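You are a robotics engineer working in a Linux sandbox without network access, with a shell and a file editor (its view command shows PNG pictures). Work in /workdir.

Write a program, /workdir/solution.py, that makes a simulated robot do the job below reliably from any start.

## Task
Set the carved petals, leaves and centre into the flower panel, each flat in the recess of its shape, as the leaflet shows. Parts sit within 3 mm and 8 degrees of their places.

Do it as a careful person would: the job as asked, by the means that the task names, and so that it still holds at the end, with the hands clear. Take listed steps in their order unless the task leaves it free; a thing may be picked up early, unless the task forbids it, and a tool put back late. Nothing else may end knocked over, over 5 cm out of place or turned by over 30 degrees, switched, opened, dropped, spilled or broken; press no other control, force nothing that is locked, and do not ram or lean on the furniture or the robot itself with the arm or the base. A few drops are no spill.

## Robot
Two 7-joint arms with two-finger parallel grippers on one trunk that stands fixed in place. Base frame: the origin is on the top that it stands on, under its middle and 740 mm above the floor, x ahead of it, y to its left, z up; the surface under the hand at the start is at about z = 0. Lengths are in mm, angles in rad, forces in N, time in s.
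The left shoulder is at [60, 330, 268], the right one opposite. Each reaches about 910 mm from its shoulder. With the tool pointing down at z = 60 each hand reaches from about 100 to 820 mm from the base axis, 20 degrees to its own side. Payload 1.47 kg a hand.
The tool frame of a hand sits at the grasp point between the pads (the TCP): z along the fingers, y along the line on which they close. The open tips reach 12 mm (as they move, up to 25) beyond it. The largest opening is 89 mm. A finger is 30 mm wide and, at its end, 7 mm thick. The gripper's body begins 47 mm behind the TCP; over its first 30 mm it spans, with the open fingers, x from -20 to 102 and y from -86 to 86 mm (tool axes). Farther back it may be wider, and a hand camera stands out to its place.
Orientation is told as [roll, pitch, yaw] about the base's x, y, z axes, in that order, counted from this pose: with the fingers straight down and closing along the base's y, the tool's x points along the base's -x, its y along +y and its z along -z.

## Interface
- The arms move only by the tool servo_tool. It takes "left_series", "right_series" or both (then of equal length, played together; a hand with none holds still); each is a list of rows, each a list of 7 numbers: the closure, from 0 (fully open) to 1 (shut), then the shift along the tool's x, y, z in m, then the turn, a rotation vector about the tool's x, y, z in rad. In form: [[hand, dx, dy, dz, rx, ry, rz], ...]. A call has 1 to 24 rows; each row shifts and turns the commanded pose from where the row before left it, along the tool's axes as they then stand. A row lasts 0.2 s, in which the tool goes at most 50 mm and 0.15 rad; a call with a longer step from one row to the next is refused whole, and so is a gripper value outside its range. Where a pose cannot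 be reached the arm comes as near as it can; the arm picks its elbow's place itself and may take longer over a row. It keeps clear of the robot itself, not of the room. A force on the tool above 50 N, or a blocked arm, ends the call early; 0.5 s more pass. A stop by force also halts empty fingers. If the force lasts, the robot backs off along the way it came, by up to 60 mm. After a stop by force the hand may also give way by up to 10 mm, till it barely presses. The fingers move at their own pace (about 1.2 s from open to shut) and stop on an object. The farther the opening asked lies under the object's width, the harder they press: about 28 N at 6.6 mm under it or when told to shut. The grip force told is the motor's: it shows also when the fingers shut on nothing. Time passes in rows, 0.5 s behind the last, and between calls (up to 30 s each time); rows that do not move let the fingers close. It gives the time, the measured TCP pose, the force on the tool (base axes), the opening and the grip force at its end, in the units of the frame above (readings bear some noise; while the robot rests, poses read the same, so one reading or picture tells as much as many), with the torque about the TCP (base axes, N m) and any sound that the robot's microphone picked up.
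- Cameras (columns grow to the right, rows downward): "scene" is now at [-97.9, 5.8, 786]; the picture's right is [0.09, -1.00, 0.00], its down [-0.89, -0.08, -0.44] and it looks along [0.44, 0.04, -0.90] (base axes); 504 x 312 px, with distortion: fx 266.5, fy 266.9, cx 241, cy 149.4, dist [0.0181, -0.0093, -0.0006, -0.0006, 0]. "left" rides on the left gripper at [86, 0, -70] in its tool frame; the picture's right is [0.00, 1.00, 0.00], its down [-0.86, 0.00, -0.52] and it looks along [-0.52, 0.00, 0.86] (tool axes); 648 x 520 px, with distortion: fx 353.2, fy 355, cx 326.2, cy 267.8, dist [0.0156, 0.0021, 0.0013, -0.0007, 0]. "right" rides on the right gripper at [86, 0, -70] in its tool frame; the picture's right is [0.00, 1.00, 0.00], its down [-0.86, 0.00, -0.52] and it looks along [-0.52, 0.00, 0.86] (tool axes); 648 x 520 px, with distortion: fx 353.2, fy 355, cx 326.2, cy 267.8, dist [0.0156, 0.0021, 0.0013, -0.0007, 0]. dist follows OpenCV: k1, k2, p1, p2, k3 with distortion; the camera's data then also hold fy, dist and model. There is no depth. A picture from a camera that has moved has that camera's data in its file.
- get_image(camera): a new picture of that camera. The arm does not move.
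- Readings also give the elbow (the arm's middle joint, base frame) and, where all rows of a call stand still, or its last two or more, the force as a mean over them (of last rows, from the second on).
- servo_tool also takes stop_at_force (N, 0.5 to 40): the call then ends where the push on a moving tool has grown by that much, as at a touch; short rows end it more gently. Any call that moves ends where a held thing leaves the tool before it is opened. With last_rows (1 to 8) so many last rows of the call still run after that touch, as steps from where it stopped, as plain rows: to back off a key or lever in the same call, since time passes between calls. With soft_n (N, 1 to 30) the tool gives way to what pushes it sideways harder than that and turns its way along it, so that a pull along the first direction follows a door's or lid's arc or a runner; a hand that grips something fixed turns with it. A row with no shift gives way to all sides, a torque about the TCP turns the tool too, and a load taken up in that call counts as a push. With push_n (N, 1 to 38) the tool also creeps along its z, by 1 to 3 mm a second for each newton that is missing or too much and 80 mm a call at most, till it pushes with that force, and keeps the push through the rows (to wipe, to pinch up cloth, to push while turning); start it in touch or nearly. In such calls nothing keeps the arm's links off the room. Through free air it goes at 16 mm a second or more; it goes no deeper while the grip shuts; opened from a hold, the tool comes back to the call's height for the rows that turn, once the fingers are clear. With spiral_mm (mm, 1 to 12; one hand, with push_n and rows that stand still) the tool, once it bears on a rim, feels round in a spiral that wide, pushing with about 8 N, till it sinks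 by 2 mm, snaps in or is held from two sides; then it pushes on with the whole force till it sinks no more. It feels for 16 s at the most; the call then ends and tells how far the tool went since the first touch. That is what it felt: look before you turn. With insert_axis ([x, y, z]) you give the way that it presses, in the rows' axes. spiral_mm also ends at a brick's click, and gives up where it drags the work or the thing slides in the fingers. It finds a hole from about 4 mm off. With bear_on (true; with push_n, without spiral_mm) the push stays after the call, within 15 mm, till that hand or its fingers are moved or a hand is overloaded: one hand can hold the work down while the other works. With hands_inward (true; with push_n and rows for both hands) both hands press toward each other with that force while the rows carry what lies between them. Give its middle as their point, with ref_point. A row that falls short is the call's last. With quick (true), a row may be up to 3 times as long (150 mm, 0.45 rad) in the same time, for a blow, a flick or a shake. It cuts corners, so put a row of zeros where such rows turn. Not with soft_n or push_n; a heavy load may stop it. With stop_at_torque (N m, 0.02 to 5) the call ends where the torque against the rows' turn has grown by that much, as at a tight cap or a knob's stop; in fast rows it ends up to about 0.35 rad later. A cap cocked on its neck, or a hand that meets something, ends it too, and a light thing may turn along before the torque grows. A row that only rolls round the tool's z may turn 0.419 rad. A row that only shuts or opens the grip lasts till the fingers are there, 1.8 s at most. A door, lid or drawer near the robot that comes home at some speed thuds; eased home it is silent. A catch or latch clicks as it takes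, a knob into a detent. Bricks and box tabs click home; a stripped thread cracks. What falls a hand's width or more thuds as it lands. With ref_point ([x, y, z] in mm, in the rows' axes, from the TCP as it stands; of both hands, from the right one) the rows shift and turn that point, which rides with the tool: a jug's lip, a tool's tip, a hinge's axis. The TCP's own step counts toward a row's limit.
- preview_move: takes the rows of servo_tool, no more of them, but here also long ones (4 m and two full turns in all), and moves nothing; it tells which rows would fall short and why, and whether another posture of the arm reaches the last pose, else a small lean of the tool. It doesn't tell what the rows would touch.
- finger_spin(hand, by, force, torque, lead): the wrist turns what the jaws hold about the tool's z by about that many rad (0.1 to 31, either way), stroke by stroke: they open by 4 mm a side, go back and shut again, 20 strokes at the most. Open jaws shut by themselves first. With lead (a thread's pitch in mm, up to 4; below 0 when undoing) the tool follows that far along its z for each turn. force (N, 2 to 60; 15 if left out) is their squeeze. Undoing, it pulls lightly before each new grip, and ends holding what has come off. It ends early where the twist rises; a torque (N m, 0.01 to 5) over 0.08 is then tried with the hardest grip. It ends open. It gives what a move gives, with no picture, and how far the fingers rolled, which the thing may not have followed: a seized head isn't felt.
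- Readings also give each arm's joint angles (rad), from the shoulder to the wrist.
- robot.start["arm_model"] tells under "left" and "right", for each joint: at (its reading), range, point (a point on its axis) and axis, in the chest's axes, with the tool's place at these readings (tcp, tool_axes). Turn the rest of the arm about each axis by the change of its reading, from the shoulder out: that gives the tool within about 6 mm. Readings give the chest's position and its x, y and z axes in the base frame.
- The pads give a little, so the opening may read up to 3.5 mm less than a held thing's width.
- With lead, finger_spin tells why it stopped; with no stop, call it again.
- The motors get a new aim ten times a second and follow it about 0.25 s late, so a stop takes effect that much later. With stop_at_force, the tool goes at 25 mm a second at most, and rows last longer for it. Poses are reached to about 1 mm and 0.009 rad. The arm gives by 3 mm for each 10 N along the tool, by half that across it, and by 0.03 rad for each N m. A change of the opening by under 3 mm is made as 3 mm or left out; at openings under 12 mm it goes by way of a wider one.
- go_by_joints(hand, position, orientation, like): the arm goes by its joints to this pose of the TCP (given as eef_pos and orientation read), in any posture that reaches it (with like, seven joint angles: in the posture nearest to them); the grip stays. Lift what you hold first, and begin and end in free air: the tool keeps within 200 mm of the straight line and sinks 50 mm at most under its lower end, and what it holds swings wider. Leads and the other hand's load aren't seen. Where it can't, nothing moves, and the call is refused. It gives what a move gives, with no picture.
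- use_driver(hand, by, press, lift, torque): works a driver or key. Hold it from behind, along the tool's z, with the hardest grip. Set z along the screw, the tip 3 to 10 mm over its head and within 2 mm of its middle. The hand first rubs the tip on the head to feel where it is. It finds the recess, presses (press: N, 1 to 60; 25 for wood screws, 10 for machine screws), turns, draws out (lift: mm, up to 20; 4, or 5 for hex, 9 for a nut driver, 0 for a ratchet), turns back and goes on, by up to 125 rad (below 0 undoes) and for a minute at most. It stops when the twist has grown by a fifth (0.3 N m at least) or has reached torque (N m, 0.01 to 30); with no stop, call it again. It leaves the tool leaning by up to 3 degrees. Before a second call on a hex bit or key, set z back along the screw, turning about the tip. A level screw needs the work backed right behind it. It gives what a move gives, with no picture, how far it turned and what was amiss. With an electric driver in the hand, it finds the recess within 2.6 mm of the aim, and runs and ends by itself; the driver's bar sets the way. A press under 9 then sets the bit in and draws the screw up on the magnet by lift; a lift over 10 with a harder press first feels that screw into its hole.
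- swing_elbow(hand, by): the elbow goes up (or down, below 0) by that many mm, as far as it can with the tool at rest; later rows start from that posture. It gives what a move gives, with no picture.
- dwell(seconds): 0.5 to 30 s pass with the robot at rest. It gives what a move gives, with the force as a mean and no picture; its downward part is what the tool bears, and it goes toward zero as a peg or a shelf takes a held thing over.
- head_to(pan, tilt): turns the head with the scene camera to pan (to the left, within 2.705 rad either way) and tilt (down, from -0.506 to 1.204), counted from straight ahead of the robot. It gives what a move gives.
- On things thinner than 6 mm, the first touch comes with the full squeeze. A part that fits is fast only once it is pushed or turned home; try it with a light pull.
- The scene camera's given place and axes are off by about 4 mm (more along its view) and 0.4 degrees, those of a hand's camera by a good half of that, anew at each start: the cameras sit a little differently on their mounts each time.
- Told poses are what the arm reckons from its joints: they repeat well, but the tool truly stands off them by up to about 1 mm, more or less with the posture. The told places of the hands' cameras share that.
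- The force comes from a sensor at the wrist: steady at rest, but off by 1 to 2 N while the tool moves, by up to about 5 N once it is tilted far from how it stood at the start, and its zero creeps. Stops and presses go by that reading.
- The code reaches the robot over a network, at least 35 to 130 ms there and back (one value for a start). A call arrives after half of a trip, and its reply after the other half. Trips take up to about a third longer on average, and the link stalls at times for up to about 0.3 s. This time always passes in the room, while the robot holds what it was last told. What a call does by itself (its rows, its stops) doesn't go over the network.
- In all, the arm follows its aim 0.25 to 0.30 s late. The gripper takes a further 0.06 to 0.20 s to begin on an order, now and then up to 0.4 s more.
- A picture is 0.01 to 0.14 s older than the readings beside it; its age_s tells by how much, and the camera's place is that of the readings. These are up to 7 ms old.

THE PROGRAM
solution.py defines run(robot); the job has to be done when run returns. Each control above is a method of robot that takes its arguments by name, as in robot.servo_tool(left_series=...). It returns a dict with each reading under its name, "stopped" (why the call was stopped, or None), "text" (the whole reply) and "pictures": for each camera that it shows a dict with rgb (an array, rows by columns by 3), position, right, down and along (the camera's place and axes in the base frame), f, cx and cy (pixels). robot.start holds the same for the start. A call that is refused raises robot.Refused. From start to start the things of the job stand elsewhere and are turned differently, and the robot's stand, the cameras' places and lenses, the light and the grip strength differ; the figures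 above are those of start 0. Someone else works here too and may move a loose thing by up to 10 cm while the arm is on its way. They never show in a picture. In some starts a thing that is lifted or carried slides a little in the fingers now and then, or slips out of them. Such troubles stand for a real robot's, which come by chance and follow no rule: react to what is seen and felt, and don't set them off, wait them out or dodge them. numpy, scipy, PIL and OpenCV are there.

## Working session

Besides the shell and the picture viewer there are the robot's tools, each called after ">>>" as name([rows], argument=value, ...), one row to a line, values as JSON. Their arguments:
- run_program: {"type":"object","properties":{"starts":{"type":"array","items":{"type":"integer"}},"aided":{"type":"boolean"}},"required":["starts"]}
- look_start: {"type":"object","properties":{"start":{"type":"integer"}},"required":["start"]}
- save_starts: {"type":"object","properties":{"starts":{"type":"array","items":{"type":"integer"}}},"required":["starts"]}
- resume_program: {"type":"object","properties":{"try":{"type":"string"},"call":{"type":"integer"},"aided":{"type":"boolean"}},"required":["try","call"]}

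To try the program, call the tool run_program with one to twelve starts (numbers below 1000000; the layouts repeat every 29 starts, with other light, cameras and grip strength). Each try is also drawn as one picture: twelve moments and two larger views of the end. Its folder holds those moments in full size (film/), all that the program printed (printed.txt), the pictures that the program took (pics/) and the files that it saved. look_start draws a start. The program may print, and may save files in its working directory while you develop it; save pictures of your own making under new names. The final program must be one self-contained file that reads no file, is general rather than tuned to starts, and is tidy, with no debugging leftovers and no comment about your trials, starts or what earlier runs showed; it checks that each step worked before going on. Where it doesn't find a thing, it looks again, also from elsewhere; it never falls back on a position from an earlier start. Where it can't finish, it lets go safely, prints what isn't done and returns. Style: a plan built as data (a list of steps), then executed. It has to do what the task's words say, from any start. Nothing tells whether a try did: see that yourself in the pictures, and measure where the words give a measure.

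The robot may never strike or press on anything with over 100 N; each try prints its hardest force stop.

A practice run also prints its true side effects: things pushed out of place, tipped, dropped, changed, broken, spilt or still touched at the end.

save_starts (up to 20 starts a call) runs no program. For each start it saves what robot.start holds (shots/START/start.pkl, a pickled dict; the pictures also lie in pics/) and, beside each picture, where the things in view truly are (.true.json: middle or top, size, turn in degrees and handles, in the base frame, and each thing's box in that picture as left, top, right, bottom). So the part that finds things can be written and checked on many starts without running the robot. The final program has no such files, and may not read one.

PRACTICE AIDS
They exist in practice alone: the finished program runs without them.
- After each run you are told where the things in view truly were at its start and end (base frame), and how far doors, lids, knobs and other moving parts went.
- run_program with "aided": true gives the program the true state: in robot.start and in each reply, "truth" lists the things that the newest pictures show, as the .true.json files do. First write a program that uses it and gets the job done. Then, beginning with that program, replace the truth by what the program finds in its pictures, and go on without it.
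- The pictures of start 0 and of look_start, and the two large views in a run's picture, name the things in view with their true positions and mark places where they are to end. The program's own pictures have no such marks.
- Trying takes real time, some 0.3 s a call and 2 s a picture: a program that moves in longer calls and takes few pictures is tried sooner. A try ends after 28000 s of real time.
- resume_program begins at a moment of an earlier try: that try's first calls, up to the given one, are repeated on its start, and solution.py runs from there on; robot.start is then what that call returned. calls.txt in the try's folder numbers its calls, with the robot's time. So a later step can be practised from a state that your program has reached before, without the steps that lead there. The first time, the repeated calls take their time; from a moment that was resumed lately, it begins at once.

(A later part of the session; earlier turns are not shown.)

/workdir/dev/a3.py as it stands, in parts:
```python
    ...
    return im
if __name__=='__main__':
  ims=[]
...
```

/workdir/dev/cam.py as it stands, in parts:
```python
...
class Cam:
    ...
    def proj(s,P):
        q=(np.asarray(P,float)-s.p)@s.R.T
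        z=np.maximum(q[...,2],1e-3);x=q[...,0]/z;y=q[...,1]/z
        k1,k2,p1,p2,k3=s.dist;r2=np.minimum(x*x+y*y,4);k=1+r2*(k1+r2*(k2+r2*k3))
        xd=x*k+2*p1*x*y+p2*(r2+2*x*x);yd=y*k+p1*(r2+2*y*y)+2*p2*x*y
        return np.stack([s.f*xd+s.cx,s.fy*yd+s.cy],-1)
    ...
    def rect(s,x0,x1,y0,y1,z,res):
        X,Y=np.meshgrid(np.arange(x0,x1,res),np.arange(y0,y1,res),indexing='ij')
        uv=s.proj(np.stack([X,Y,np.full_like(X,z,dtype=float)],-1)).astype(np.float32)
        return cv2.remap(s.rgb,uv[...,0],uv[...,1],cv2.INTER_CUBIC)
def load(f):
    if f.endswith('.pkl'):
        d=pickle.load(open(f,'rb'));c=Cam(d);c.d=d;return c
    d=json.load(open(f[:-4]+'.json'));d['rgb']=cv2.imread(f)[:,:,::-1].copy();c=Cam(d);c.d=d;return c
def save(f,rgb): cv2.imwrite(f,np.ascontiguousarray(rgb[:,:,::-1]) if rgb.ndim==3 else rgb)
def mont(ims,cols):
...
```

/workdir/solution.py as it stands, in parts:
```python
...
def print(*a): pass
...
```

>>> run_program(starts=[16,17,18,19,20,21,22,23,24,25,26,27], aided=true)

```text
start 16: the program ran to its end; ended at 24 s after 20 calls; force stops 0; side effects: none; picture: runs/009_start16/film.png
truly, at the start (base frame, mm): round petal middle [163.0, -456.0, 10.0], turned -145.0 degrees; round petal middle [235.0, -426.0, 10.0], turned -143.0 degrees; round petal middle [433.0, -170.0, 10.0], turned 148.0 degrees; round petal middle [315.0, -392.0, 10.0], turned -49.0 degrees; round petal middle [283.0, -515.0, 10.0], turned -94.0 degrees; round petal middle [337.0, -472.0, 10.0], turned -130.0 degrees; round petal middle [418.0, -461.0, 10.0], turned 101.0 degrees; round petal middle [487.0, -520.0, 10.0], turned -25.0 degrees; long petal middle [159.0, 87.0, 8.0], turned 137.0 degrees; long petal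 middle [473.0, 122.0, 8.0], turned 152.0 degrees; long petal middle [595.0, 145.0, 8.0], turned -9.0 degrees; short petal middle [481.0, 192.0, 8.0], turned -132.0 degrees; short petal middle [494.0, -210.0, 8.0], turned 176.0 degrees; carved leaf middle [448.0, 282.0, 8.0], turned 25.0 degrees; carved leaf middle [450.0, -348.0, 8.0], turned -17.0 degrees; flower centre middle [391.0, 105.0, 16.0], turned 105.0 degrees
truly, at the end (base frame, mm): round petal middle [163.0, -456.0, 10.0], turned -145.0 degrees; round petal middle [235.0, -426.0, 10.0], turned -143.0 degrees; round petal middle [433.0, -170.0, 10.0], turned 148.0 degrees; round petal middle [315.0, -392.0, 10.0], turned -49.0 degrees; round petal middle [283.0, -515.0, 10.0], turned -94.0 degrees; round petal middle [337.0, -472.0, 10.0], turned -130.0 degrees; round petal middle [418.0, -461.0, 10.0], turned 101.0 degrees; round petal middle [487.0, -520.0, 10.0], turned -25.0 degrees; long petal middle [159.0, 87.0, 8.0], turned 137.0 degrees; long petal middle [235.0, 80.0, 8.0], turned -96.0 degrees; long petal middle [473.0, 122.0, 8.0], turned 152.0 degrees; long petal middle [595.0, 145.0, 8.0], turned -9.0 degrees; short petal middle [314.0, 72.0, 8.0], turned -128.0 degrees; short petal middle [287.0, 189.0, 8.0], turned -179.0 degrees; short petal middle [481.0, 192.0, 8.0], turned -132.0 degrees; short petal middle [494.0, -210.0, 8.0], turned 176.0 degrees

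start 17: the program ran to its end; ended at 24 s after 20 calls; force stops 0; side effects: none; picture: runs/009_start17/film.png
truly, at the start (base frame, mm): round petal middle [469.0, -151.0, 10.0], turned 125.0 degrees; round petal middle [434.0, -365.0, 10.0], turned -133.0 degrees; round petal middle [336.0, -478.0, 10.0], turned 175.0 degrees; round petal middle [294.0, -433.0, 10.0], turned -122.0 degrees; round petal middle [242.0, -381.0, 10.0], turned -144.0 degrees; round petal middle [525.0, -475.0, 10.0], turned 96.0 degrees; round petal middle [418.0, -428.0, 10.0], turned -41.0 degrees; round petal middle [176.0, -468.0, 10.0], turned -104.0 degrees; long petal middle [199.0, -197.0, 8.0], turned -149.0 degrees; long petal middle [124.0, 114.0, 8.0], turned -98.0 degrees; long petal middle [397.0, 258.0, 8.0], turned 60.0 degrees; short petal middle [131.0, 225.0, 8.0], turned 83.0 degrees; short petal middle [313.0, 247.0, 8.0], turned 99.0 degrees; short petal middle [511.0, 138.0, 8.0], turned -125.0 degrees; carved leaf middle [451.0, -43.0, 8.0], turned -138.0 degrees; carved leaf middle [451.0, -226.0, 8.0], turned -33.0 degrees
truly, at the end (base frame, mm): round petal middle [469.0, -151.0, 10.0], turned 125.0 degrees; round petal middle [434.0, -365.0, 10.0], turned -133.0 degrees; round petal middle [336.0, -478.0, 10.0], turned 175.0 degrees; round petal middle [294.0, -433.0, 10.0], turned -122.0 degrees; round petal middle [242.0, -381.0, 10.0], turned -144.0 degrees; round petal middle [525.0, -475.0, 10.0], turned 96.0 degrees; round petal middle [418.0, -428.0, 10.0], turned -41.0 degrees; round petal middle [176.0, -468.0, 10.0], turned -104.0 degrees; long petal middle [199.0, -197.0, 8.0], turned -149.0 degrees; long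 petal middle [333.0, 59.0, 8.0], turned 159.0 degrees; long petal middle [124.0, 114.0, 8.0], turned -98.0 degrees; long petal middle [397.0, 258.0, 8.0], turned 60.0 degrees; short petal middle [131.0, 225.0, 8.0], turned 83.0 degrees; short petal middle [313.0, 247.0, 8.0], turned 99.0 degrees; short petal middle [261.0, 119.0, 8.0], turned 162.0 degrees; short petal middle [511.0, 138.0, 8.0], turned -125.0 degrees

start 18: the program ran to its end; ended at 25 s after 20 calls; force stops 0; side effects: none; picture: runs/009_start18/film.png
truly, at the start (base frame, mm): round petal middle [245.0, -442.0, 10.0], turned -159.0 degrees; round petal middle [481.0, -477.0, 10.0], turned -135.0 degrees; round petal middle [152.0, -175.0, 10.0], turned -11.0 degrees; round petal middle [430.0, -490.0, 10.0], turned 163.0 degrees; round petal middle [599.0, -424.0, 10.0], turned 31.0 degrees; round petal middle [276.0, -390.0, 10.0], turned 26.0 degrees; round petal middle [527.0, -413.0, 10.0], turned 88.0 degrees; round petal middle [490.0, -136.0, 10.0], turned 120.0 degrees; long petal middle [373.0, 332.0, 8.0], turned -86.0 degrees; long petal middle [644.0, 116.0, 8.0], turned -57.0 degrees; long petal middle [309.0, 173.0, 8.0], turned -97.0 degrees; long petal middle [456.0, 27.0, 8.0], turned -67.0 degrees; short petal middle [384.0, 236.0, 8.0], turned -52.0 degrees; short petal middle [403.0, 106.0, 8.0], turned 13.0 degrees; short petal middle [138.0, 234.0, 8.0], turned 5.0 degrees; short petal middle [216.0, 180.0, 8.0], turned 174.0 degrees
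truly, at the end (base frame, mm): round petal middle [245.0, -442.0, 10.0], turned -159.0 degrees; round petal middle [481.0, -477.0, 10.0], turned -135.0 degrees; round petal middle [152.0, -175.0, 10.0], turned -11.0 degrees; round petal middle [430.0, -490.0, 10.0], turned 163.0 degrees; round petal middle [599.0, -424.0, 10.0], turned 31.0 degrees; round petal middle [276.0, -390.0, 10.0], turned 26.0 degrees; round petal middle [527.0, -413.0, 10.0], turned 88.0 degrees; round petal middle [490.0, -136.0, 10.0], turned 120.0 degrees; long petal middle [373.0, 332.0, 8.0], turned -86.0 degrees; long petal middle [644.0, 116.0, 8.0], turned -57.0 degrees; long petal middle [309.0, 173.0, 8.0], turned -97.0 degrees; long petal middle [456.0, 27.0, 8.0], turned -67.0 degrees; short petal middle [384.0, 236.0, 8.0], turned -52.0 degrees; short petal middle [403.0, 106.0, 8.0], turned 13.0 degrees; short petal middle [138.0, 234.0, 8.0], turned 5.0 degrees; short petal middle [216.0, 180.0, 8.0], turned 174.0 degrees

start 19: the program ran to its end; ended at 25 s after 20 calls; force stops 0; side effects: none; picture: runs/009_start19/film.png
truly, at the start (base frame, mm): round petal middle [511.0, -347.0, 10.0], turned 73.0 degrees; round petal middle [460.0, -241.0, 10.0], turned 30.0 degrees; round petal middle [261.0, -423.0, 10.0], turned -121.0 degrees; round petal middle [441.0, -294.0, 10.0], turned 170.0 degrees; round petal middle [335.0, -368.0, 10.0], turned -162.0 degrees; round petal middle [126.0, -257.0, 10.0], turned -24.0 degrees; round petal middle [400.0, -428.0, 10.0], turned -137.0 degrees; round petal middle [209.0, -392.0, 10.0], turned 14.0 degrees; long petal middle [421.0, 192.0, 8.0], turned 150.0 degrees; long petal middle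 [373.0, 363.0, 8.0], turned 26.0 degrees; short petal middle [301.0, 229.0, 8.0], turned -103.0 degrees; short petal middle [447.0, 390.0, 8.0], turned -37.0 degrees; short petal middle [519.0, 221.0, 8.0], turned 58.0 degrees; carved leaf middle [447.0, -6.0, 8.0], turned 69.0 degrees; carved leaf middle [196.0, -111.0, 8.0], turned -162.0 degrees; flower centre middle [472.0, -137.0, 16.0], turned 61.0 degrees
truly, at the end (base frame, mm): round petal middle [511.0, -347.0, 10.0], turned 73.0 degrees; round petal middle [460.0, -241.0, 10.0], turned 30.0 degrees; round petal middle [261.0, -423.0, 10.0], turned -121.0 degrees; round petal middle [441.0, -294.0, 10.0], turned 170.0 degrees; round petal middle [335.0, -368.0, 10.0], turned -162.0 degrees; round petal middle [126.0, -257.0, 10.0], turned -24.0 degrees; round petal middle [400.0, -428.0, 10.0], turned -137.0 degrees; round petal middle [209.0, -392.0, 10.0], turned 14.0 degrees; long petal middle [421.0, 192.0, 8.0], turned 150.0 degrees; long petal middle [373.0, 363.0, 8.0], turned 26.0 degrees; short petal middle [301.0, 229.0, 8.0], turned -103.0 degrees; short petal middle [447.0, 390.0, 8.0], turned -37.0 degrees; short petal middle [519.0, 221.0, 8.0], turned 58.0 degrees; carved leaf middle [447.0, -6.0, 8.0], turned 69.0 degrees; carved leaf middle [196.0, -111.0, 8.0], turned -162.0 degrees; flower centre middle [472.0, -137.0, 16.0], turned 61.0 degrees

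start 20: the program ran to its end; ended at 27 s after 20 calls; force stops 0; side effects: none; picture: runs/009_start20/film.png
truly, at the start (base frame, mm): round petal middle [477.0, -303.0, 10.0], turned -131.0 degrees; round petal middle [206.0, -129.0, 10.0], turned 117.0 degrees; round petal middle [174.0, -225.0, 10.0], turned -25.0 degrees; round petal middle [567.0, -333.0, 10.0], turned -4.0 degrees; round petal middle [201.0, -290.0, 10.0], turned -5.0 degrees; round petal middle [371.0, -412.0, 10.0], turned 102.0 degrees; round petal middle [489.0, -225.0, 10.0], turned 54.0 degrees; round petal middle [428.0, -330.0, 10.0], turned -65.0 degrees; long petal middle [177.0, 28.0, 8.0], turned -56.0 degrees; long petal middle [472.0, 166.0, 8.0], turned 58.0 degrees; long petal middle [166.0, 391.0, 8.0], turned 28.0 degrees; short petal middle [334.0, 322.0, 8.0], turned 126.0 degrees; short petal middle [404.0, 194.0, 8.0], turned 89.0 degrees; short petal middle [328.0, 202.0, 8.0], turned -170.0 degrees; carved leaf middle [535.0, 364.0, 8.0], turned -74.0 degrees; carved leaf middle [481.0, -107.0, 8.0], turned -110.0 degrees
truly, at the end (base frame, mm): round petal middle [477.0, -303.0, 10.0], turned -131.0 degrees; round petal middle [567.0, -333.0, 10.0], turned -4.0 degrees; round petal middle [201.0, -290.0, 10.0], turned -5.0 degrees; round petal middle [371.0, -412.0, 10.0], turned 102.0 degrees; round petal middle [489.0, -225.0, 10.0], turned 54.0 degrees; round petal middle [428.0, -330.0, 10.0], turned -65.0 degrees; long petal middle [472.0, 166.0, 8.0], turned 58.0 degrees; short petal middle [334.0, 322.0, 8.0], turned 126.0 degrees; short petal middle [404.0, 194.0, 8.0], turned 89.0 degrees; short petal middle [328.0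, 202.0, 8.0], turned -170.0 degrees; carved leaf middle [535.0, 364.0, 8.0], turned -74.0 degrees; carved leaf middle [481.0, -107.0, 8.0], turned -110.0 degrees; flower centre middle [371.0, -306.0, 16.0], turned 27.0 degrees; lantern roof middle [339.0, -562.0, 39.0], turned -94.0 degrees; grooved post middle [333.0, -690.0, 74.0], turned -90.0 degrees; star knob middle [315.0, 585.0, 11.0], turned 90.0 degrees

start 21: the program ran to its end; ended at 23 s after 20 calls; force stops 0; side effects: none; picture: runs/009_start21/film.png
truly, at the start (base frame, mm): round petal middle [333.0, -293.0, 10.0], turned -155.0 degrees; round petal middle [237.0, -259.0, 10.0], turned -96.0 degrees; round petal middle [472.0, -197.0, 10.0], turned 49.0 degrees; round petal middle [272.0, -390.0, 10.0], turned 79.0 degrees; round petal middle [505.0, -307.0, 10.0], turned 116.0 degrees; round petal middle [433.0, -304.0, 10.0], turned 61.0 degrees; round petal middle [140.0, -225.0, 10.0], turned -59.0 degrees; round petal middle [354.0, -218.0, 10.0], turned -61.0 degrees; long petal middle [420.0, 287.0, 8.0], turned 127.0 degrees; long petal middle [431.0, 380.0, 8.0], turned -110.0 degrees; long petal middle [281.0, 338.0, 8.0], turned -97.0 degrees; long petal middle [622.0, 260.0, 8.0], turned 31.0 degrees; short petal middle [210.0, 83.0, 8.0], turned -126.0 degrees; short petal middle [350.0, 337.0, 8.0], turned -87.0 degrees; short petal middle [311.0, 262.0, 8.0], turned 140.0 degrees; short petal middle [137.0, 220.0, 8.0], turned 134.0 degrees
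truly, at the end (base frame, mm): round petal middle [333.0, -293.0, 10.0], turned -155.0 degrees; round petal middle [237.0, -259.0, 10.0], turned -96.0 degrees; round petal middle [472.0, -197.0, 10.0], turned 49.0 degrees; round petal middle [272.0, -390.0, 10.0], turned 79.0 degrees; round petal middle [505.0, -307.0, 10.0], turned 116.0 degrees; round petal middle [433.0, -304.0, 10.0], turned 61.0 degrees; round petal middle [140.0, -225.0, 10.0], turned -59.0 degrees; round petal middle [354.0, -218.0, 10.0], turned -61.0 degrees; long petal middle [420.0, 287.0, 8.0], turned 127.0 degrees; long petal middle [431.0, 380.0, 8.0], turned -110.0 degrees; long petal middle [281.0, 338.0, 8.0], turned -97.0 degrees; long petal middle [622.0, 260.0, 8.0], turned 31.0 degrees; short petal middle [210.0, 83.0, 8.0], turned -126.0 degrees; short petal middle [350.0, 337.0, 8.0], turned -87.0 degrees; short petal middle [311.0, 262.0, 8.0], turned 140.0 degrees; short petal middle [137.0, 220.0, 8.0], turned 134.0 degrees

start 22: the program ran to its end; ended at 25 s after 20 calls; force stops 0; side effects: none; picture: runs/009_start22/film.png
truly, at the start (base frame, mm): round petal middle [321.0, -416.0, 10.0], turned 89.0 degrees; round petal middle [527.0, -366.0, 10.0], turned 98.0 degrees; round petal middle [151.0, -203.0, 10.0], turned 58.0 degrees; round petal middle [91.0, -207.0, 10.0], turned -122.0 degrees; round petal middle [418.0, -426.0, 10.0], turned 176.0 degrees; round petal middle [457.0, -254.0, 10.0], turned 124.0 degrees; round petal middle [187.0, -343.0, 10.0], turned -141.0 degrees; round petal middle [362.0, -301.0, 10.0], turned 29.0 degrees; long petal middle [332.0, 298.0, 8.0], turned -140.0 degrees; long petal middle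 [583.0, 214.0, 8.0], turned -1.0 degrees; long petal middle [573.0, 386.0, 8.0], turned -1.0 degrees; long petal middle [460.0, 342.0, 8.0], turned 97.0 degrees; short petal middle [262.0, 309.0, 8.0], turned -88.0 degrees; short petal middle [211.0, 104.0, 8.0], turned 90.0 degrees; short petal middle [326.0, 441.0, 8.0], turned 15.0 degrees; short petal middle [459.0, 149.0, 8.0], turned -92.0 degrees
truly, at the end (base frame, mm): round petal middle [321.0, -416.0, 10.0], turned 89.0 degrees; round petal middle [527.0, -366.0, 10.0], turned 98.0 degrees; round petal middle [151.0, -203.0, 10.0], turned 58.0 degrees; round petal middle [91.0, -207.0, 10.0], turned -122.0 degrees; round petal middle [418.0, -426.0, 10.0], turned 176.0 degrees; round petal middle [457.0, -254.0, 10.0], turned 124.0 degrees; round petal middle [187.0, -343.0, 10.0], turned -141.0 degrees; round petal middle [362.0, -301.0, 10.0], turned 29.0 degrees; long petal middle [332.0, 298.0, 8.0], turned -140.0 degrees; long petal middle [583.0, 214.0, 8.0], turned -1.0 degrees; long petal middle [573.0, 386.0, 8.0], turned -1.0 degrees; long petal middle [460.0, 342.0, 8.0], turned 97.0 degrees; short petal middle [262.0, 309.0, 8.0], turned -88.0 degrees; short petal middle [211.0, 104.0, 8.0], turned 90.0 degrees; short petal middle [326.0, 441.0, 8.0], turned 15.0 degrees; short petal middle [459.0, 149.0, 8.0], turned -92.0 degrees

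start 23: the program ran to its end; ended at 24 s after 20 calls; force stops 0; side effects: none; picture: runs/009_start23/film.png
truly, at the start (base frame, mm): round petal middle [322.0, -456.0, 10.0], turned -35.0 degrees; round petal middle [325.0, -367.0, 10.0], turned -117.0 degrees; round petal middle [508.0, -484.0, 10.0], turned -116.0 degrees; round petal middle [385.0, -514.0, 10.0], turned -70.0 degrees; round petal middle [201.0, -114.0, 10.0], turned -95.0 degrees; round petal middle [170.0, -405.0, 10.0], turned 77.0 degrees; round petal middle [222.0, -456.0, 10.0], turned -169.0 degrees; round petal middle [478.0, -293.0, 10.0], turned -99.0 degrees; long petal middle [308.0, 91.0, 8.0], turned -58.0 degrees; long petal middle [148.0, 239.0, 8.0], turned 72.0 degrees; long petal middle [177.0, 55.0, 8.0], turned -66.0 degrees; long petal middle [474.0, 46.0, 8.0], turned 24.0 degrees; short petal middle [446.0, 304.0, 8.0], turned 84.0 degrees; short petal middle [400.0, 120.0, 8.0], turned -59.0 degrees; short petal middle [464.0, 205.0, 8.0], turned -94.0 degrees; short petal middle [563.0, 135.0, 8.0], turned 19.0 degrees
truly, at the end (base frame, mm): round petal middle [322.0, -456.0, 10.0], turned -35.0 degrees; round petal middle [325.0, -367.0, 10.0], turned -117.0 degrees; round petal middle [508.0, -484.0, 10.0], turned -116.0 degrees; round petal middle [385.0, -514.0, 10.0], turned -70.0 degrees; round petal middle [201.0, -114.0, 10.0], turned -95.0 degrees; round petal middle [170.0, -405.0, 10.0], turned 77.0 degrees; round petal middle [222.0, -456.0, 10.0], turned -169.0 degrees; round petal middle [478.0, -293.0, 10.0], turned -99.0 degrees; long petal middle [308.0, 91.0, 8.0], turned -58.0 degrees; long petal middle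 [148.0, 239.0, 8.0], turned 72.0 degrees; long petal middle [177.0, 55.0, 8.0], turned -66.0 degrees; long petal middle [474.0, 46.0, 8.0], turned 24.0 degrees; short petal middle [446.0, 304.0, 8.0], turned 84.0 degrees; short petal middle [400.0, 120.0, 8.0], turned -59.0 degrees; short petal middle [464.0, 205.0, 8.0], turned -94.0 degrees; short petal middle [563.0, 135.0, 8.0], turned 19.0 degrees

start 24: the program ran to its end; ended at 27 s after 20 calls; force stops 0; side effects: none; picture: runs/009_start24/film.png
truly, at the start (base frame, mm): round petal middle [349.0, -288.0, 10.0], turned -71.0 degrees; round petal middle [485.0, -230.0, 10.0], turned 0.0 degrees; round petal middle [213.0, -137.0, 10.0], turned 154.0 degrees; round petal middle [144.0, -211.0, 10.0], turned -70.0 degrees; round petal middle [541.0, -307.0, 10.0], turned 23.0 degrees; round petal middle [444.0, -295.0, 10.0], turned 25.0 degrees; round petal middle [488.0, -397.0, 10.0], turned -58.0 degrees; long petal middle [512.0, 209.0, 8.0], turned -34.0 degrees; long petal middle [507.0, 317.0, 8.0], turned 94.0 degrees; long petal middle [143.0, 211.0, 8.0], turned -94.0 degrees; long petal middle [324.0, 431.0, 8.0], turned -51.0 degrees; short petal middle [286.0, 348.0, 8.0], turned -163.0 degrees; short petal middle [212.0, 192.0, 8.0], turned -69.0 degrees; short petal middle [197.0, 84.0, 8.0], turned 42.0 degrees; short petal middle [435.0, 391.0, 8.0], turned 83.0 degrees; carved leaf middle [423.0, 208.0, 8.0], turned 168.0 degrees
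truly, at the end (base frame, mm): round petal middle [349.0, -288.0, 10.0], turned -71.0 degrees; round petal middle [485.0, -230.0, 10.0], turned 0.0 degrees; round petal middle [213.0, -137.0, 10.0], turned 154.0 degrees; round petal middle [144.0, -211.0, 10.0], turned -70.0 degrees; round petal middle [541.0, -307.0, 10.0], turned 23.0 degrees; round petal middle [444.0, -295.0, 10.0], turned 25.0 degrees; round petal middle [488.0, -397.0, 10.0], turned -58.0 degrees; long petal middle [512.0, 209.0, 8.0], turned -34.0 degrees; long petal middle [507.0, 317.0, 8.0], turned 94.0 degrees; long petal middle [143.0, 211.0, 8.0], turned -94.0 degrees; long petal middle [324.0, 431.0, 8.0], turned -51.0 degrees; short petal middle [286.0, 348.0, 8.0], turned -163.0 degrees; short petal middle [212.0, 192.0, 8.0], turned -69.0 degrees; short petal middle [197.0, 84.0, 8.0], turned 42.0 degrees; short petal middle [435.0, 391.0, 8.0], turned 83.0 degrees; carved leaf middle [423.0, 208.0, 8.0], turned 168.0 degrees

start 25: the program ran to its end; ended at 26 s after 20 calls; force stops 0; side effects: none; picture: runs/009_start25/film.png
truly, at the start (base frame, mm): round petal middle [362.0, -320.0, 10.0], turned 83.0 degrees; round petal middle [421.0, -280.0, 10.0], turned -80.0 degrees; round petal middle [168.0, -284.0, 10.0], turned -8.0 degrees; round petal middle [427.0, -429.0, 10.0], turned 131.0 degrees; round petal middle [529.0, -348.0, 10.0], turned 45.0 degrees; long petal middle [105.0, 155.0, 8.0], turned 1.0 degrees; long petal middle [406.0, 77.0, 8.0], turned 179.0 degrees; long petal middle [131.0, 60.0, 8.0], turned 146.0 degrees; short petal middle [423.0, 263.0, 8.0], turned 176.0 degrees; carved leaf middle [414.0, -39.0, 8.0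], turned 104.0 degrees; carved leaf middle [152.0, -396.0, 8.0], turned 165.0 degrees; flower centre middle [290.0, -321.0, 16.0], turned -106.0 degrees; flower panel leaflet middle [571.0, -40.0, 133.0], turned -91.0 degrees; bud finial middle [419.0, -590.0, 23.0], turned 90.0 degrees; lantern roof middle [289.0, -562.0, 39.0], turned -94.0 degrees; grooved post middle [387.0, -690.0, 74.0], turned -90.0 degrees
truly, at the end (base frame, mm): round petal middle [362.0, -320.0, 10.0], turned 83.0 degrees; round petal middle [421.0, -280.0, 10.0], turned -80.0 degrees; round petal middle [168.0, -284.0, 10.0], turned -8.0 degrees; round petal middle [427.0, -429.0, 10.0], turned 131.0 degrees; round petal middle [529.0, -348.0, 10.0], turned 45.0 degrees; long petal middle [105.0, 155.0, 8.0], turned 1.0 degrees; long petal middle [406.0, 77.0, 8.0], turned 179.0 degrees; long petal middle [131.0, 60.0, 8.0], turned 146.0 degrees; long petal middle [447.0, 363.0, 8.0], turned -112.0 degrees; short petal middle [423.0, 263.0, 8.0], turned 176.0 degrees; short petal middle [296.0, 229.0, 8.0], turned 175.0 degrees; carved leaf middle [414.0, -39.0, 8.0], turned 104.0 degrees; carved leaf middle [152.0, -396.0, 8.0], turned 165.0 degrees; flower centre middle [290.0, -321.0, 16.0], turned -106.0 degrees; lantern roof middle [289.0, -562.0, 39.0], turned -94.0 degrees; grooved post middle [335.0, -690.0, 74.0], turned -90.0 degrees

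start 26: the program ran to its end; ended at 23 s after 20 calls; force stops 0; side effects: none; picture: runs/009_start26/film.png
truly, at the start (base frame, mm): round petal middle [297.0, -308.0, 10.0], turned -74.0 degrees; round petal middle [521.0, -364.0, 10.0], turned 133.0 degrees; round petal middle [294.0, -404.0, 10.0], turned 61.0 degrees; round petal middle [236.0, -360.0, 10.0], turned -38.0 degrees; round petal middle [194.0, -238.0, 10.0], turned -56.0 degrees; round petal middle [479.0, -433.0, 10.0], turned -121.0 degrees; round petal middle [453.0, -348.0, 10.0], turned -12.0 degrees; long petal middle [123.0, 176.0, 8.0], turned -67.0 degrees; long petal middle [238.0, 168.0, 8.0], turned -130.0 degrees; long petal middle [350.0, 399.0, 8.0], turned -149.0 degrees; long petal middle [355.0, 245.0, 8.0], turned -119.0 degrees; short petal middle [459.0, 261.0, 8.0], turned 0.0 degrees; short petal middle [441.0, 66.0, 8.0], turned -22.0 degrees; short petal middle [671.0, 263.0, 8.0], turned 6.0 degrees; short petal middle [550.0, 253.0, 8.0], turned 70.0 degrees; carved leaf middle [164.0, -73.0, 8.0], turned -71.0 degrees
truly, at the end (base frame, mm): round petal middle [297.0, -308.0, 10.0], turned -74.0 degrees; round petal middle [521.0, -364.0, 10.0], turned 133.0 degrees; round petal middle [294.0, -404.0, 10.0], turned 61.0 degrees; round petal middle [236.0, -360.0, 10.0], turned -38.0 degrees; round petal middle [194.0, -238.0, 10.0], turned -56.0 degrees; round petal middle [479.0, -433.0, 10.0], turned -121.0 degrees; round petal middle [453.0, -348.0, 10.0], turned -12.0 degrees; long petal middle [123.0, 176.0, 8.0], turned -67.0 degrees; long petal middle [238.0, 168.0, 8.0], turned -130.0 degrees; long petal middle [350.0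, 399.0, 8.0], turned -149.0 degrees; long petal middle [355.0, 245.0, 8.0], turned -119.0 degrees; short petal middle [459.0, 261.0, 8.0], turned 0.0 degrees; short petal middle [441.0, 66.0, 8.0], turned -22.0 degrees; short petal middle [671.0, 263.0, 8.0], turned 6.0 degrees; short petal middle [550.0, 253.0, 8.0], turned 70.0 degrees; carved leaf middle [164.0, -73.0, 8.0], turned -71.0 degrees

start 27: the program ran to its end; ended at 24 s after 20 calls; force stops 0; side effects: none; picture: runs/009_start27/film.png
truly, at the start (base frame, mm): round petal middle [453.0, -336.0, 10.0], turned 144.0 degrees; round petal middle [225.0, -291.0, 10.0], turned -95.0 degrees; round petal middle [537.0, -295.0, 10.0], turned 163.0 degrees; round petal middle [450.0, -254.0, 10.0], turned -68.0 degrees; round petal middle [176.0, -44.0, 10.0], turned -23.0 degrees; round petal middle [285.0, -336.0, 10.0], turned -94.0 degrees; round petal middle [462.0, -421.0, 10.0], turned 47.0 degrees; round petal middle [373.0, -418.0, 10.0], turned 68.0 degrees; long petal middle [477.0, 164.0, 8.0], turned 169.0 degrees; long petal middle [168.0, 137.0, 8.0], turned -30.0 degrees; long petal middle [147.0, 30.0, 8.0], turned 120.0 degrees; long petal middle [488.0, 248.0, 8.0], turned -171.0 degrees; short petal middle [311.0, 233.0, 8.0], turned 80.0 degrees; short petal middle [396.0, 421.0, 8.0], turned -67.0 degrees; short petal middle [347.0, 345.0, 8.0], turned 24.0 degrees; short petal middle [166.0, 322.0, 8.0], turned 164.0 degrees
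truly, at the end (base frame, mm): round petal middle [453.0, -336.0, 10.0], turned 144.0 degrees; round petal middle [225.0, -291.0, 10.0], turned -95.0 degrees; round petal middle [537.0, -295.0, 10.0], turned 163.0 degrees; round petal middle [450.0, -254.0, 10.0], turned -68.0 degrees; round petal middle [176.0, -44.0, 10.0], turned -23.0 degrees; round petal middle [285.0, -336.0, 10.0], turned -94.0 degrees; round petal middle [462.0, -421.0, 10.0], turned 47.0 degrees; round petal middle [373.0, -418.0, 10.0], turned 68.0 degrees; long petal middle [477.0, 164.0, 8.0], turned 169.0 degrees; long petal middle [168.0, 137.0, 8.0], turned -30.0 degrees; long petal middle [147.0, 30.0, 8.0], turned 120.0 degrees; long petal middle [488.0, 248.0, 8.0], turned -171.0 degrees; short petal middle [311.0, 233.0, 8.0], turned 80.0 degrees; short petal middle [396.0, 421.0, 8.0], turned -67.0 degrees; short petal middle [347.0, 345.0, 8.0], turned 24.0 degrees; short petal middle [166.0, 322.0, 8.0], turned 164.0 degrees
```

>>> run_program(starts=[28], aided=true)

```text
start 28: the program ran to its end; ended at 22 s after 20 calls; force stops 0; side effects: none; picture: runs/010_start28/film.png
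truly, at the start (base frame, mm): round petal middle [355.0, -439.0, 10.0], turned -3.0 degrees; round petal middle [297.0, -310.0, 10.0], turned 141.0 degrees; round petal middle [170.0, 16.0, 10.0], turned -39.0 degrees; round petal middle [156.0, -210.0, 10.0], turned -81.0 degrees; round petal middle [369.0, -365.0, 10.0], turned 151.0 degrees; round petal middle [193.0, -304.0, 10.0], turned 179.0 degrees; round petal middle [467.0, -429.0, 10.0], turned 104.0 degrees; round petal middle [485.0, -306.0, 10.0], turned 120.0 degrees; long petal middle [311.0, 223.0, 8.0], turned 172.0 degrees; long petal middle [411.0, 360.0, 8.0], turned -46.0 degrees; long petal middle [474.0, 88.0, 8.0], turned 15.0 degrees; long petal middle [388.0, 237.0, 8.0], turned -119.0 degrees; short petal middle [464.0, 196.0, 8.0], turned -38.0 degrees; short petal middle [154.0, 206.0, 8.0], turned 6.0 degrees; short petal middle [524.0, 343.0, 8.0], turned 31.0 degrees; short petal middle [548.0, 268.0, 8.0], turned 139.0 degrees
truly, at the end (base frame, mm): round petal middle [355.0, -439.0, 10.0], turned -3.0 degrees; round petal middle [297.0, -310.0, 10.0], turned 141.0 degrees; round petal middle [170.0, 16.0, 10.0], turned -39.0 degrees; round petal middle [156.0, -210.0, 10.0], turned -81.0 degrees; round petal middle [369.0, -365.0, 10.0], turned 151.0 degrees; round petal middle [193.0, -304.0, 10.0], turned 179.0 degrees; round petal middle [467.0, -429.0, 10.0], turned 104.0 degrees; round petal middle [485.0, -306.0, 10.0], turned 120.0 degrees; long petal middle [311.0, 223.0, 8.0], turned 172.0 degrees; long petal middle [411.0, 360.0, 8.0], turned -46.0 degrees; long petal middle [474.0, 88.0, 8.0], turned 15.0 degrees; long petal middle [388.0, 237.0, 8.0], turned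 -119.0 degrees; short petal middle [464.0, 196.0, 8.0], turned -38.0 degrees; short petal middle [154.0, 206.0, 8.0], turned 6.0 degrees; short petal middle [524.0, 343.0, 8.0], turned 31.0 degrees; short petal middle [548.0, 268.0, 8.0], turned 139.0 degrees
```

```bash
cd /workdir; cat > dev/data.py <<'E'
import sys,glob,json,pickle; sys.path.insert(0,'/workdir/dev')
from cam import *
def sdir(s): return [d for d in glob.glob(f'/workdir/runs/0*_start{s}') if d.split('/')[-1][:3] in ('007','008','009','010')][0]
def views(s): return [load(f'{sdir(s)}/p{i:03d}.pkl') for i in range(1,9)]
KIND={'round petal':'round','long petal':'long','short petal':'short','carved leaf':'leaf','flower centre':'centre'}
def truth(s):
    T={}
    L=[]
    for v in views(s):
        t=v.d['truth']; L+=t or []
    for k in (s,s+29):
        for f in glob.glob(f'/workdir/shots/{k}/pics/*.true.json'): L+=json.load(open(f))['things']
    for t in L: T[(t['name'],tuple(t['centre']))]=t
    return list(T.values())
if __name__=='__main__':
    import collections
    TT={s:truth(s) for s in range(29)}
    pickle.dump(TT,open('/workdir/dev/truth.pkl','wb'))
    other=collections.defaultdict(set)
    for s,T in TT.items():
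        print(s,sum(t['name'] in KIND for t in T),end='; ')
        for t in T:
            if t['name'] not in KIND: other[t['name']].add((tuple(t['centre']),tuple(t['size']),t['yaw']))
    for k,v in other.items(): print('\n',k,sorted(v)[:9])
    ims=[]
    for s in (0,5,11,18,26,12):
        acc=np.zeros((425,900,3));W=np.zeros((425,900))
        for i,c in enumerate(views(s)):
            X,Y=np.meshgrid(np.arange(-50,800,2.),np.arange(-900,900,2.),indexing='ij');P=np.stack([X,Y,0*X],-1)
            uv=c.proj(P);ok=(uv[...,0]>0)&(uv[...,0]<647)&(uv[...,1]>0)&(uv[...,1]<519)&~((uv[...,1]>315)&(abs(uv[...,0]-326)>125))
            w=ok/(np.hypot(X-c.p[0],Y-c.p[1])+20)
            im=c.rect(-50,800,-900,900,0,2.);m=w>W;acc[m]=im[m];W[m]=w[m]
        im=np.clip(acc*1.3,0,255).astype(np.uint8)
        for x in range(0,800,100): cv2.putText(im,str(x),(0,(x+50)//2),0,.4,(255,255,0))
        for y in range(-800,900,200): cv2.putText(im,str(y),((y+900)//2,10),0,.4,(255,255,0))
        ims.append(im)
    save('/workdir/dev/o.png',mont(ims,2))
E
python3 dev/data.py
```

```text
0 16; 1 18; 2 17; 3 16; 4 17; 5 17; 6 19; 7 21; 8 17; 9 17; 10 19; 11 19; 12 19; 13 16; 14 16; 15 16; 16 19; 17 18; 18 16; 19 19; 20 18; 21 16; 22 17; 23 16; 24 17; 25 19; 26 17; 27 16; 28 16; 
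 flower panel leaflet [((571.0, -40.0, 133.0), (420.0, 193.0, 265.0), -91.0), ((583.0, 0.0, 133.0), (420.0, 193.0, 265.0), -90.0), ((619.0, -154.0, 133.0), (420.0, 193.0, 265.0), -90.0)]

 bud finial [((419.0, -590.0, 23.0), (29.0, 29.0, 45.0), 90.0), ((419.0, -540.0, 23.0), (29.0, 29.0, 45.0), 90.0)]

 lantern roof [((289.0, -562.0, 39.0), (142.0, 142.0, 77.0), -94.0)]

 grooved post [((387.0, -690.0, 74.0), (22.0, 22.0, 135.0), -90.0)]

 carving jig leaflet [((457.0, 830.0, 133.0), (420.0, 193.0, 265.0), -90.0)]
```

View /workdir/dev/o.png

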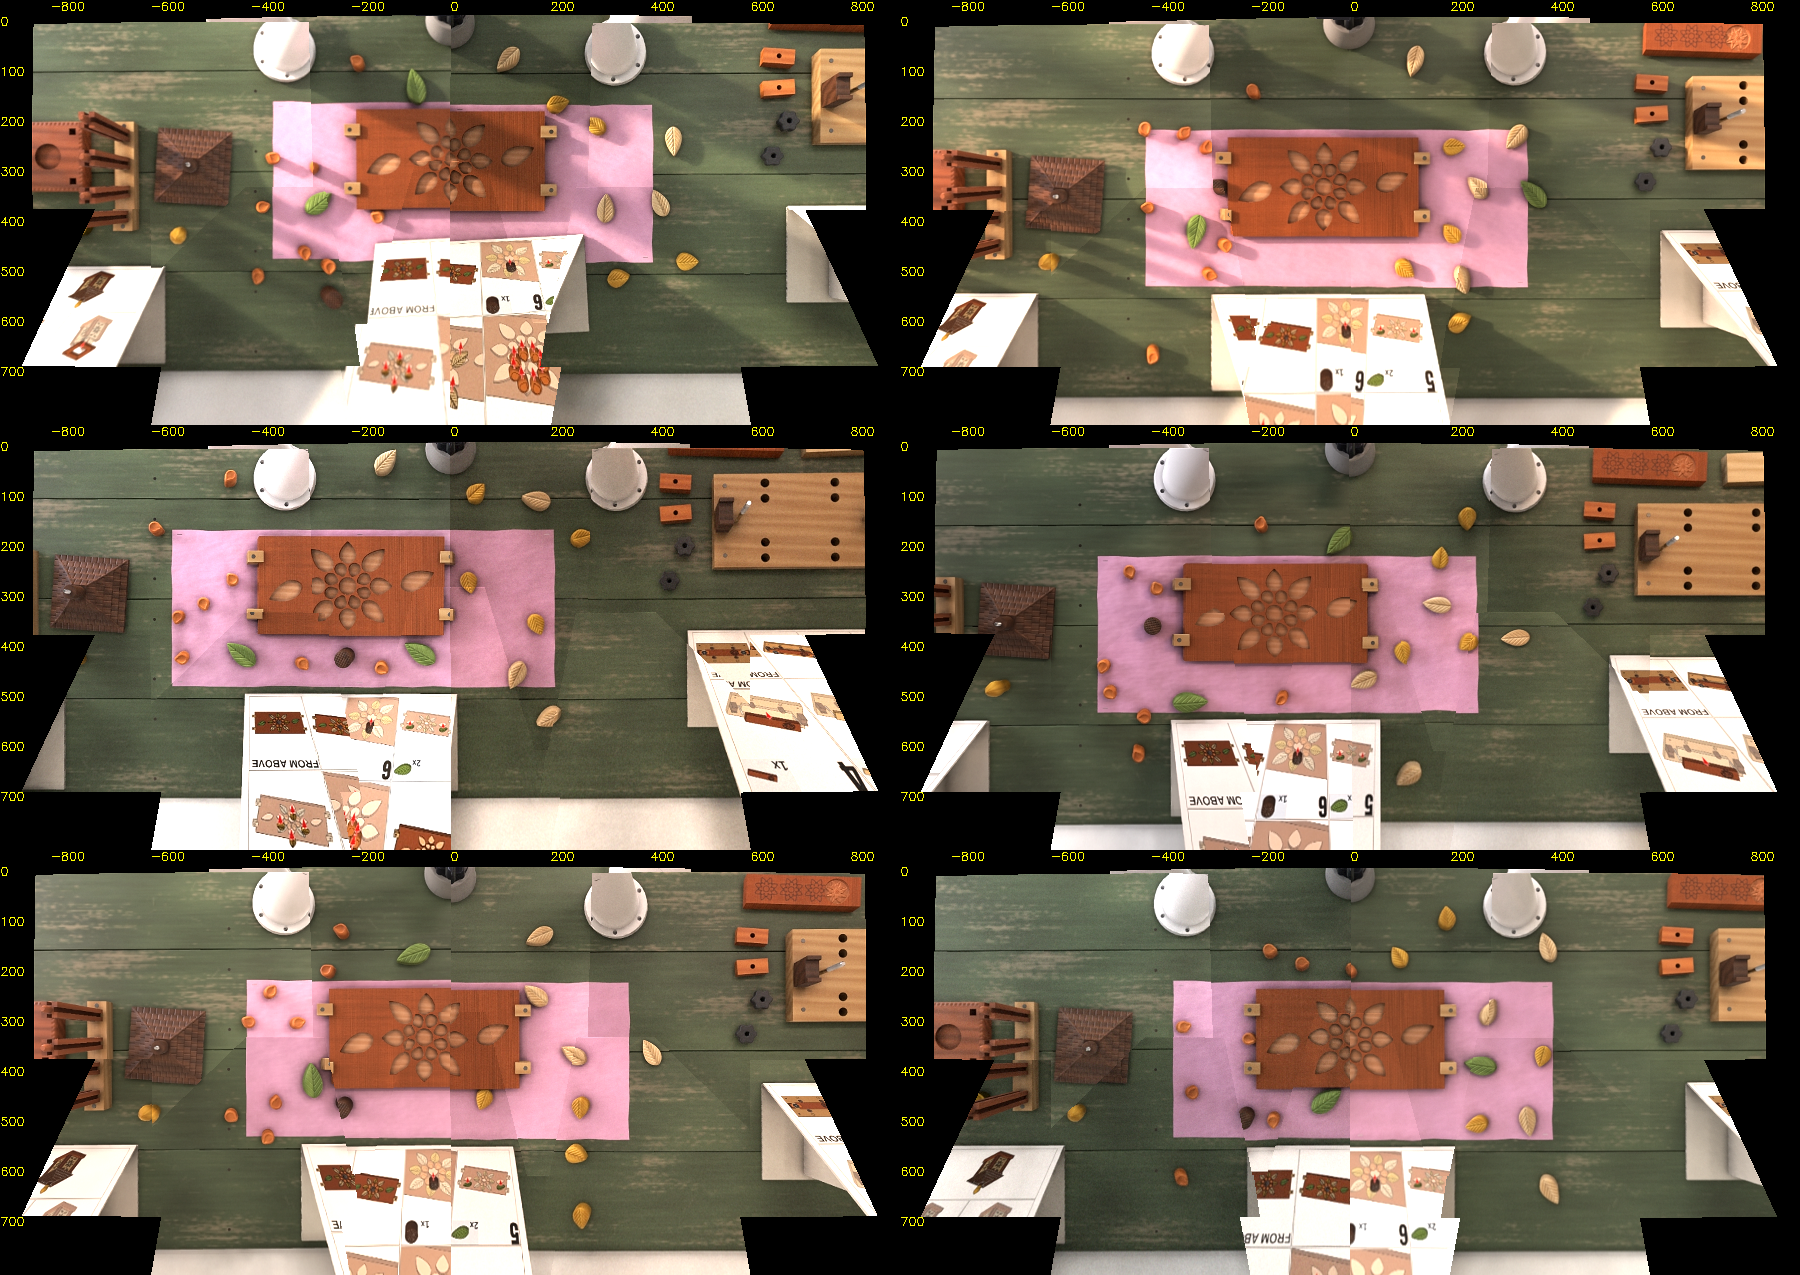

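```bash
cd /workdir; cat > dev/c1.py <<'E'
from data import *
TT=pickle.load(open('/workdir/dev/truth.pkl','rb'))
def soft(rgb):
    y=cv2.cvtColor(rgb.astype(np.float32),cv2.COLOR_RGB2YCrCb)
    y[...,0]=cv2.GaussianBlur(y[...,0],(0,0),1.2); y[...,1:]=cv2.GaussianBlur(y[...,1:],(0,0),.6)
    return np.maximum(cv2.cvtColor(y,cv2.COLOR_YCrCb2RGB),0)+3
# rough panel pose by matching the red rectangle
def panel(V):
    acc=np.zeros((250,500))
    for c in (V[3],V[6]):
        c2=Cam(dict(c.d,rgb=soft(c.rgb)));im=c2.rect(50,550,-600,400,18,2.)+1e-3
        acc+=(np.log(im[...,0]/im[...,1])>.5)&(im[...,2]<im[...,1])
    k=np.zeros((110,200),np.float32)-1;k[7:-7,7:-7]=1
    r=cv2.matchTemplate(acc.astype(np.float32),k,cv2.TM_CCORR);i,j=np.unravel_index(r.argmax(),r.shape)
    return np.array([50+(i+54.5)*2,-600+(j+99.5)*2])
rng=np.random.default_rng(0);S=[];PP={}
def samp(c,f,P):
    uv=c.proj(P);ok=(uv[:,0]>2)&(uv[:,0]<645)&(uv[:,1]>2)&(uv[:,1]<517)&~((uv[:,1]>315)&(abs(uv[:,0]-326)>110))
    uv=np.round(uv[ok]).astype(int);return f[uv[:,1],uv[:,0]]
for s in range(29):
    V=views(s);pp=panel(V);PP[s]=pp
    T=[t for t in TT[s] if t['name'] in KIND];C=np.array([t['centre'][:2] for t in T])
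    def free(P): return P[np.linalg.norm(P[:,None,:2]-C[None],axis=2).min(1)>60]
    def box(x0,x1,y0,y1,z,n=300): return np.c_[rng.uniform(x0,x1,n)+pp[0],rng.uniform(y0,y1,n)+pp[1],np.full(n,z)]
    for i,c in enumerate(V):
        f=soft(c.rgb);h='l' if i in (0,2,3,4) else 'r'
        def add(k,P):
            x=samp(c,f,P)
            if len(x): S.append((s,h,i,k,x))
        for t in T:
            r=5 if t['name'][0] in 'r' else 9
            add(KIND[t['name']],np.array(t['centre'])+np.c_[rng.uniform(-r,r,(20,2)),np.full(20,4)])
        add('mat',free(np.r_[box(-100,190,235,370,0),box(-100,190,-370,-235,0)]))
        P=np.r_[box(-100,300,400,480,0),box(-100,300,-460,-400,0)]; add('table',free(P))
        add('panel',np.r_[box(-88,-45,90,160,18,60),box(45,88,-160,-90,18,60)])
        add('floor',np.r_[box(-5,5,-5,5,12,10),box(-18,-5,120,140,12,20),box(5,18,-140,-120,12,20)])
        if i in(0,1): add('wall',np.r_[box(425,426,330,420,60,40),box(425,426,-420,-330,60,40)])
pickle.dump((S,PP),open('/workdir/dev/colours.pkl','wb'));print({s:tuple(p.astype(int).tolist()) for s,p in PP.items()})
E
cat > dev/c2.py <<'E'
from data import *
S,PP=pickle.load(open('/workdir/dev/colours.pkl','rb'))
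col=dict(round=(255,120,0),long=(255,230,180),short=(255,255,0),leaf=(0,255,0),centre=(150,80,255),mat=(255,100,200),table=(0,120,80),panel=(255,0,0),floor=(0,200,255),wall=(200,200,200))
def uv(x): l=np.log(x);return np.c_[l[:,0]-l[:,1],l[:,2]-l[:,1],l[:,1]]
def plot(ref):
    im=np.zeros((700,700,3),np.uint8);im2=im.copy();pts=[]
    for s,h,i,k,x in S:
        u=uv(x)
        if ref:
            r=np.concatenate([uv(a[4]) for a in S if a[0]==s and a[1]==h and a[3]==ref]);u[:,:2]-=np.median(r,0)[:2]-REF[ref]
        u=u[:12] ;pts+=[(a,k) for a in u]
    for j in np.random.permutation(len(pts)):
        a,k=pts[j];cv2.circle(im,(int(200+a[0]*400),int(130-a[1]*330)),1,col[k],-1);cv2.circle(im2,(int(200+a[0]*400),int(700-(a[2]-2.3)*210)),1,col[k],-1)
    return [im,im2]
REF={k:np.median(np.concatenate([uv(a[4]) for a in S if a[3]==k]),0)[:2] for k in col};print({k:v.round(2) for k,v in REF.items()})
save('/workdir/dev/o.png',mont(plot(None)+plot('mat'),2))
E
cd dev; python3 c1.py; python3 c2.py
```

```text
{0: (271, 1), 1: (323, -143), 2: (323, -51), 3: (323, -49), 4: (323, -1), 5: (323, -53), 6: (323, -53), 7: (325, -51), 8: (323, -51), 9: (325, -151), 10: (271, -1), 11: (273, -199), 12: (327, 1), 13: (325, -49), 14: (325, -1), 15: (325, -151), 16: (325, -149), 17: (325, -151), 18: (325, -149), 19: (325, -49), 20: (323, -51), 21: (323, -1), 22: (321, -51), 23: (323, -149), 24: (323, -51), 25: (275, -55), 26: (325, -49), 27: (327, -51), 28: (327, -49)}
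{'round': array([ 0.6 , -0.61], dtype=float32), 'long': array([ 0.24, -0.36], dtype=float32), 'short': array([ 0.35, -0.92], dtype=float32), 'leaf': array([-0.1 , -0.63], dtype=float32), 'centre': array([ 0.35, -0.21], dtype=float32), 'mat': array([0.34, 0.11], dtype=float32), 'table': array([-0.02, -0.28], dtype=float32), 'panel': array([ 0.67, -0.52], dtype=float32), 'floor': array([ 0.4 , -0.37], dtype=float32), 'wall': array([ 0.06, -0.07], dtype=float32)}
```

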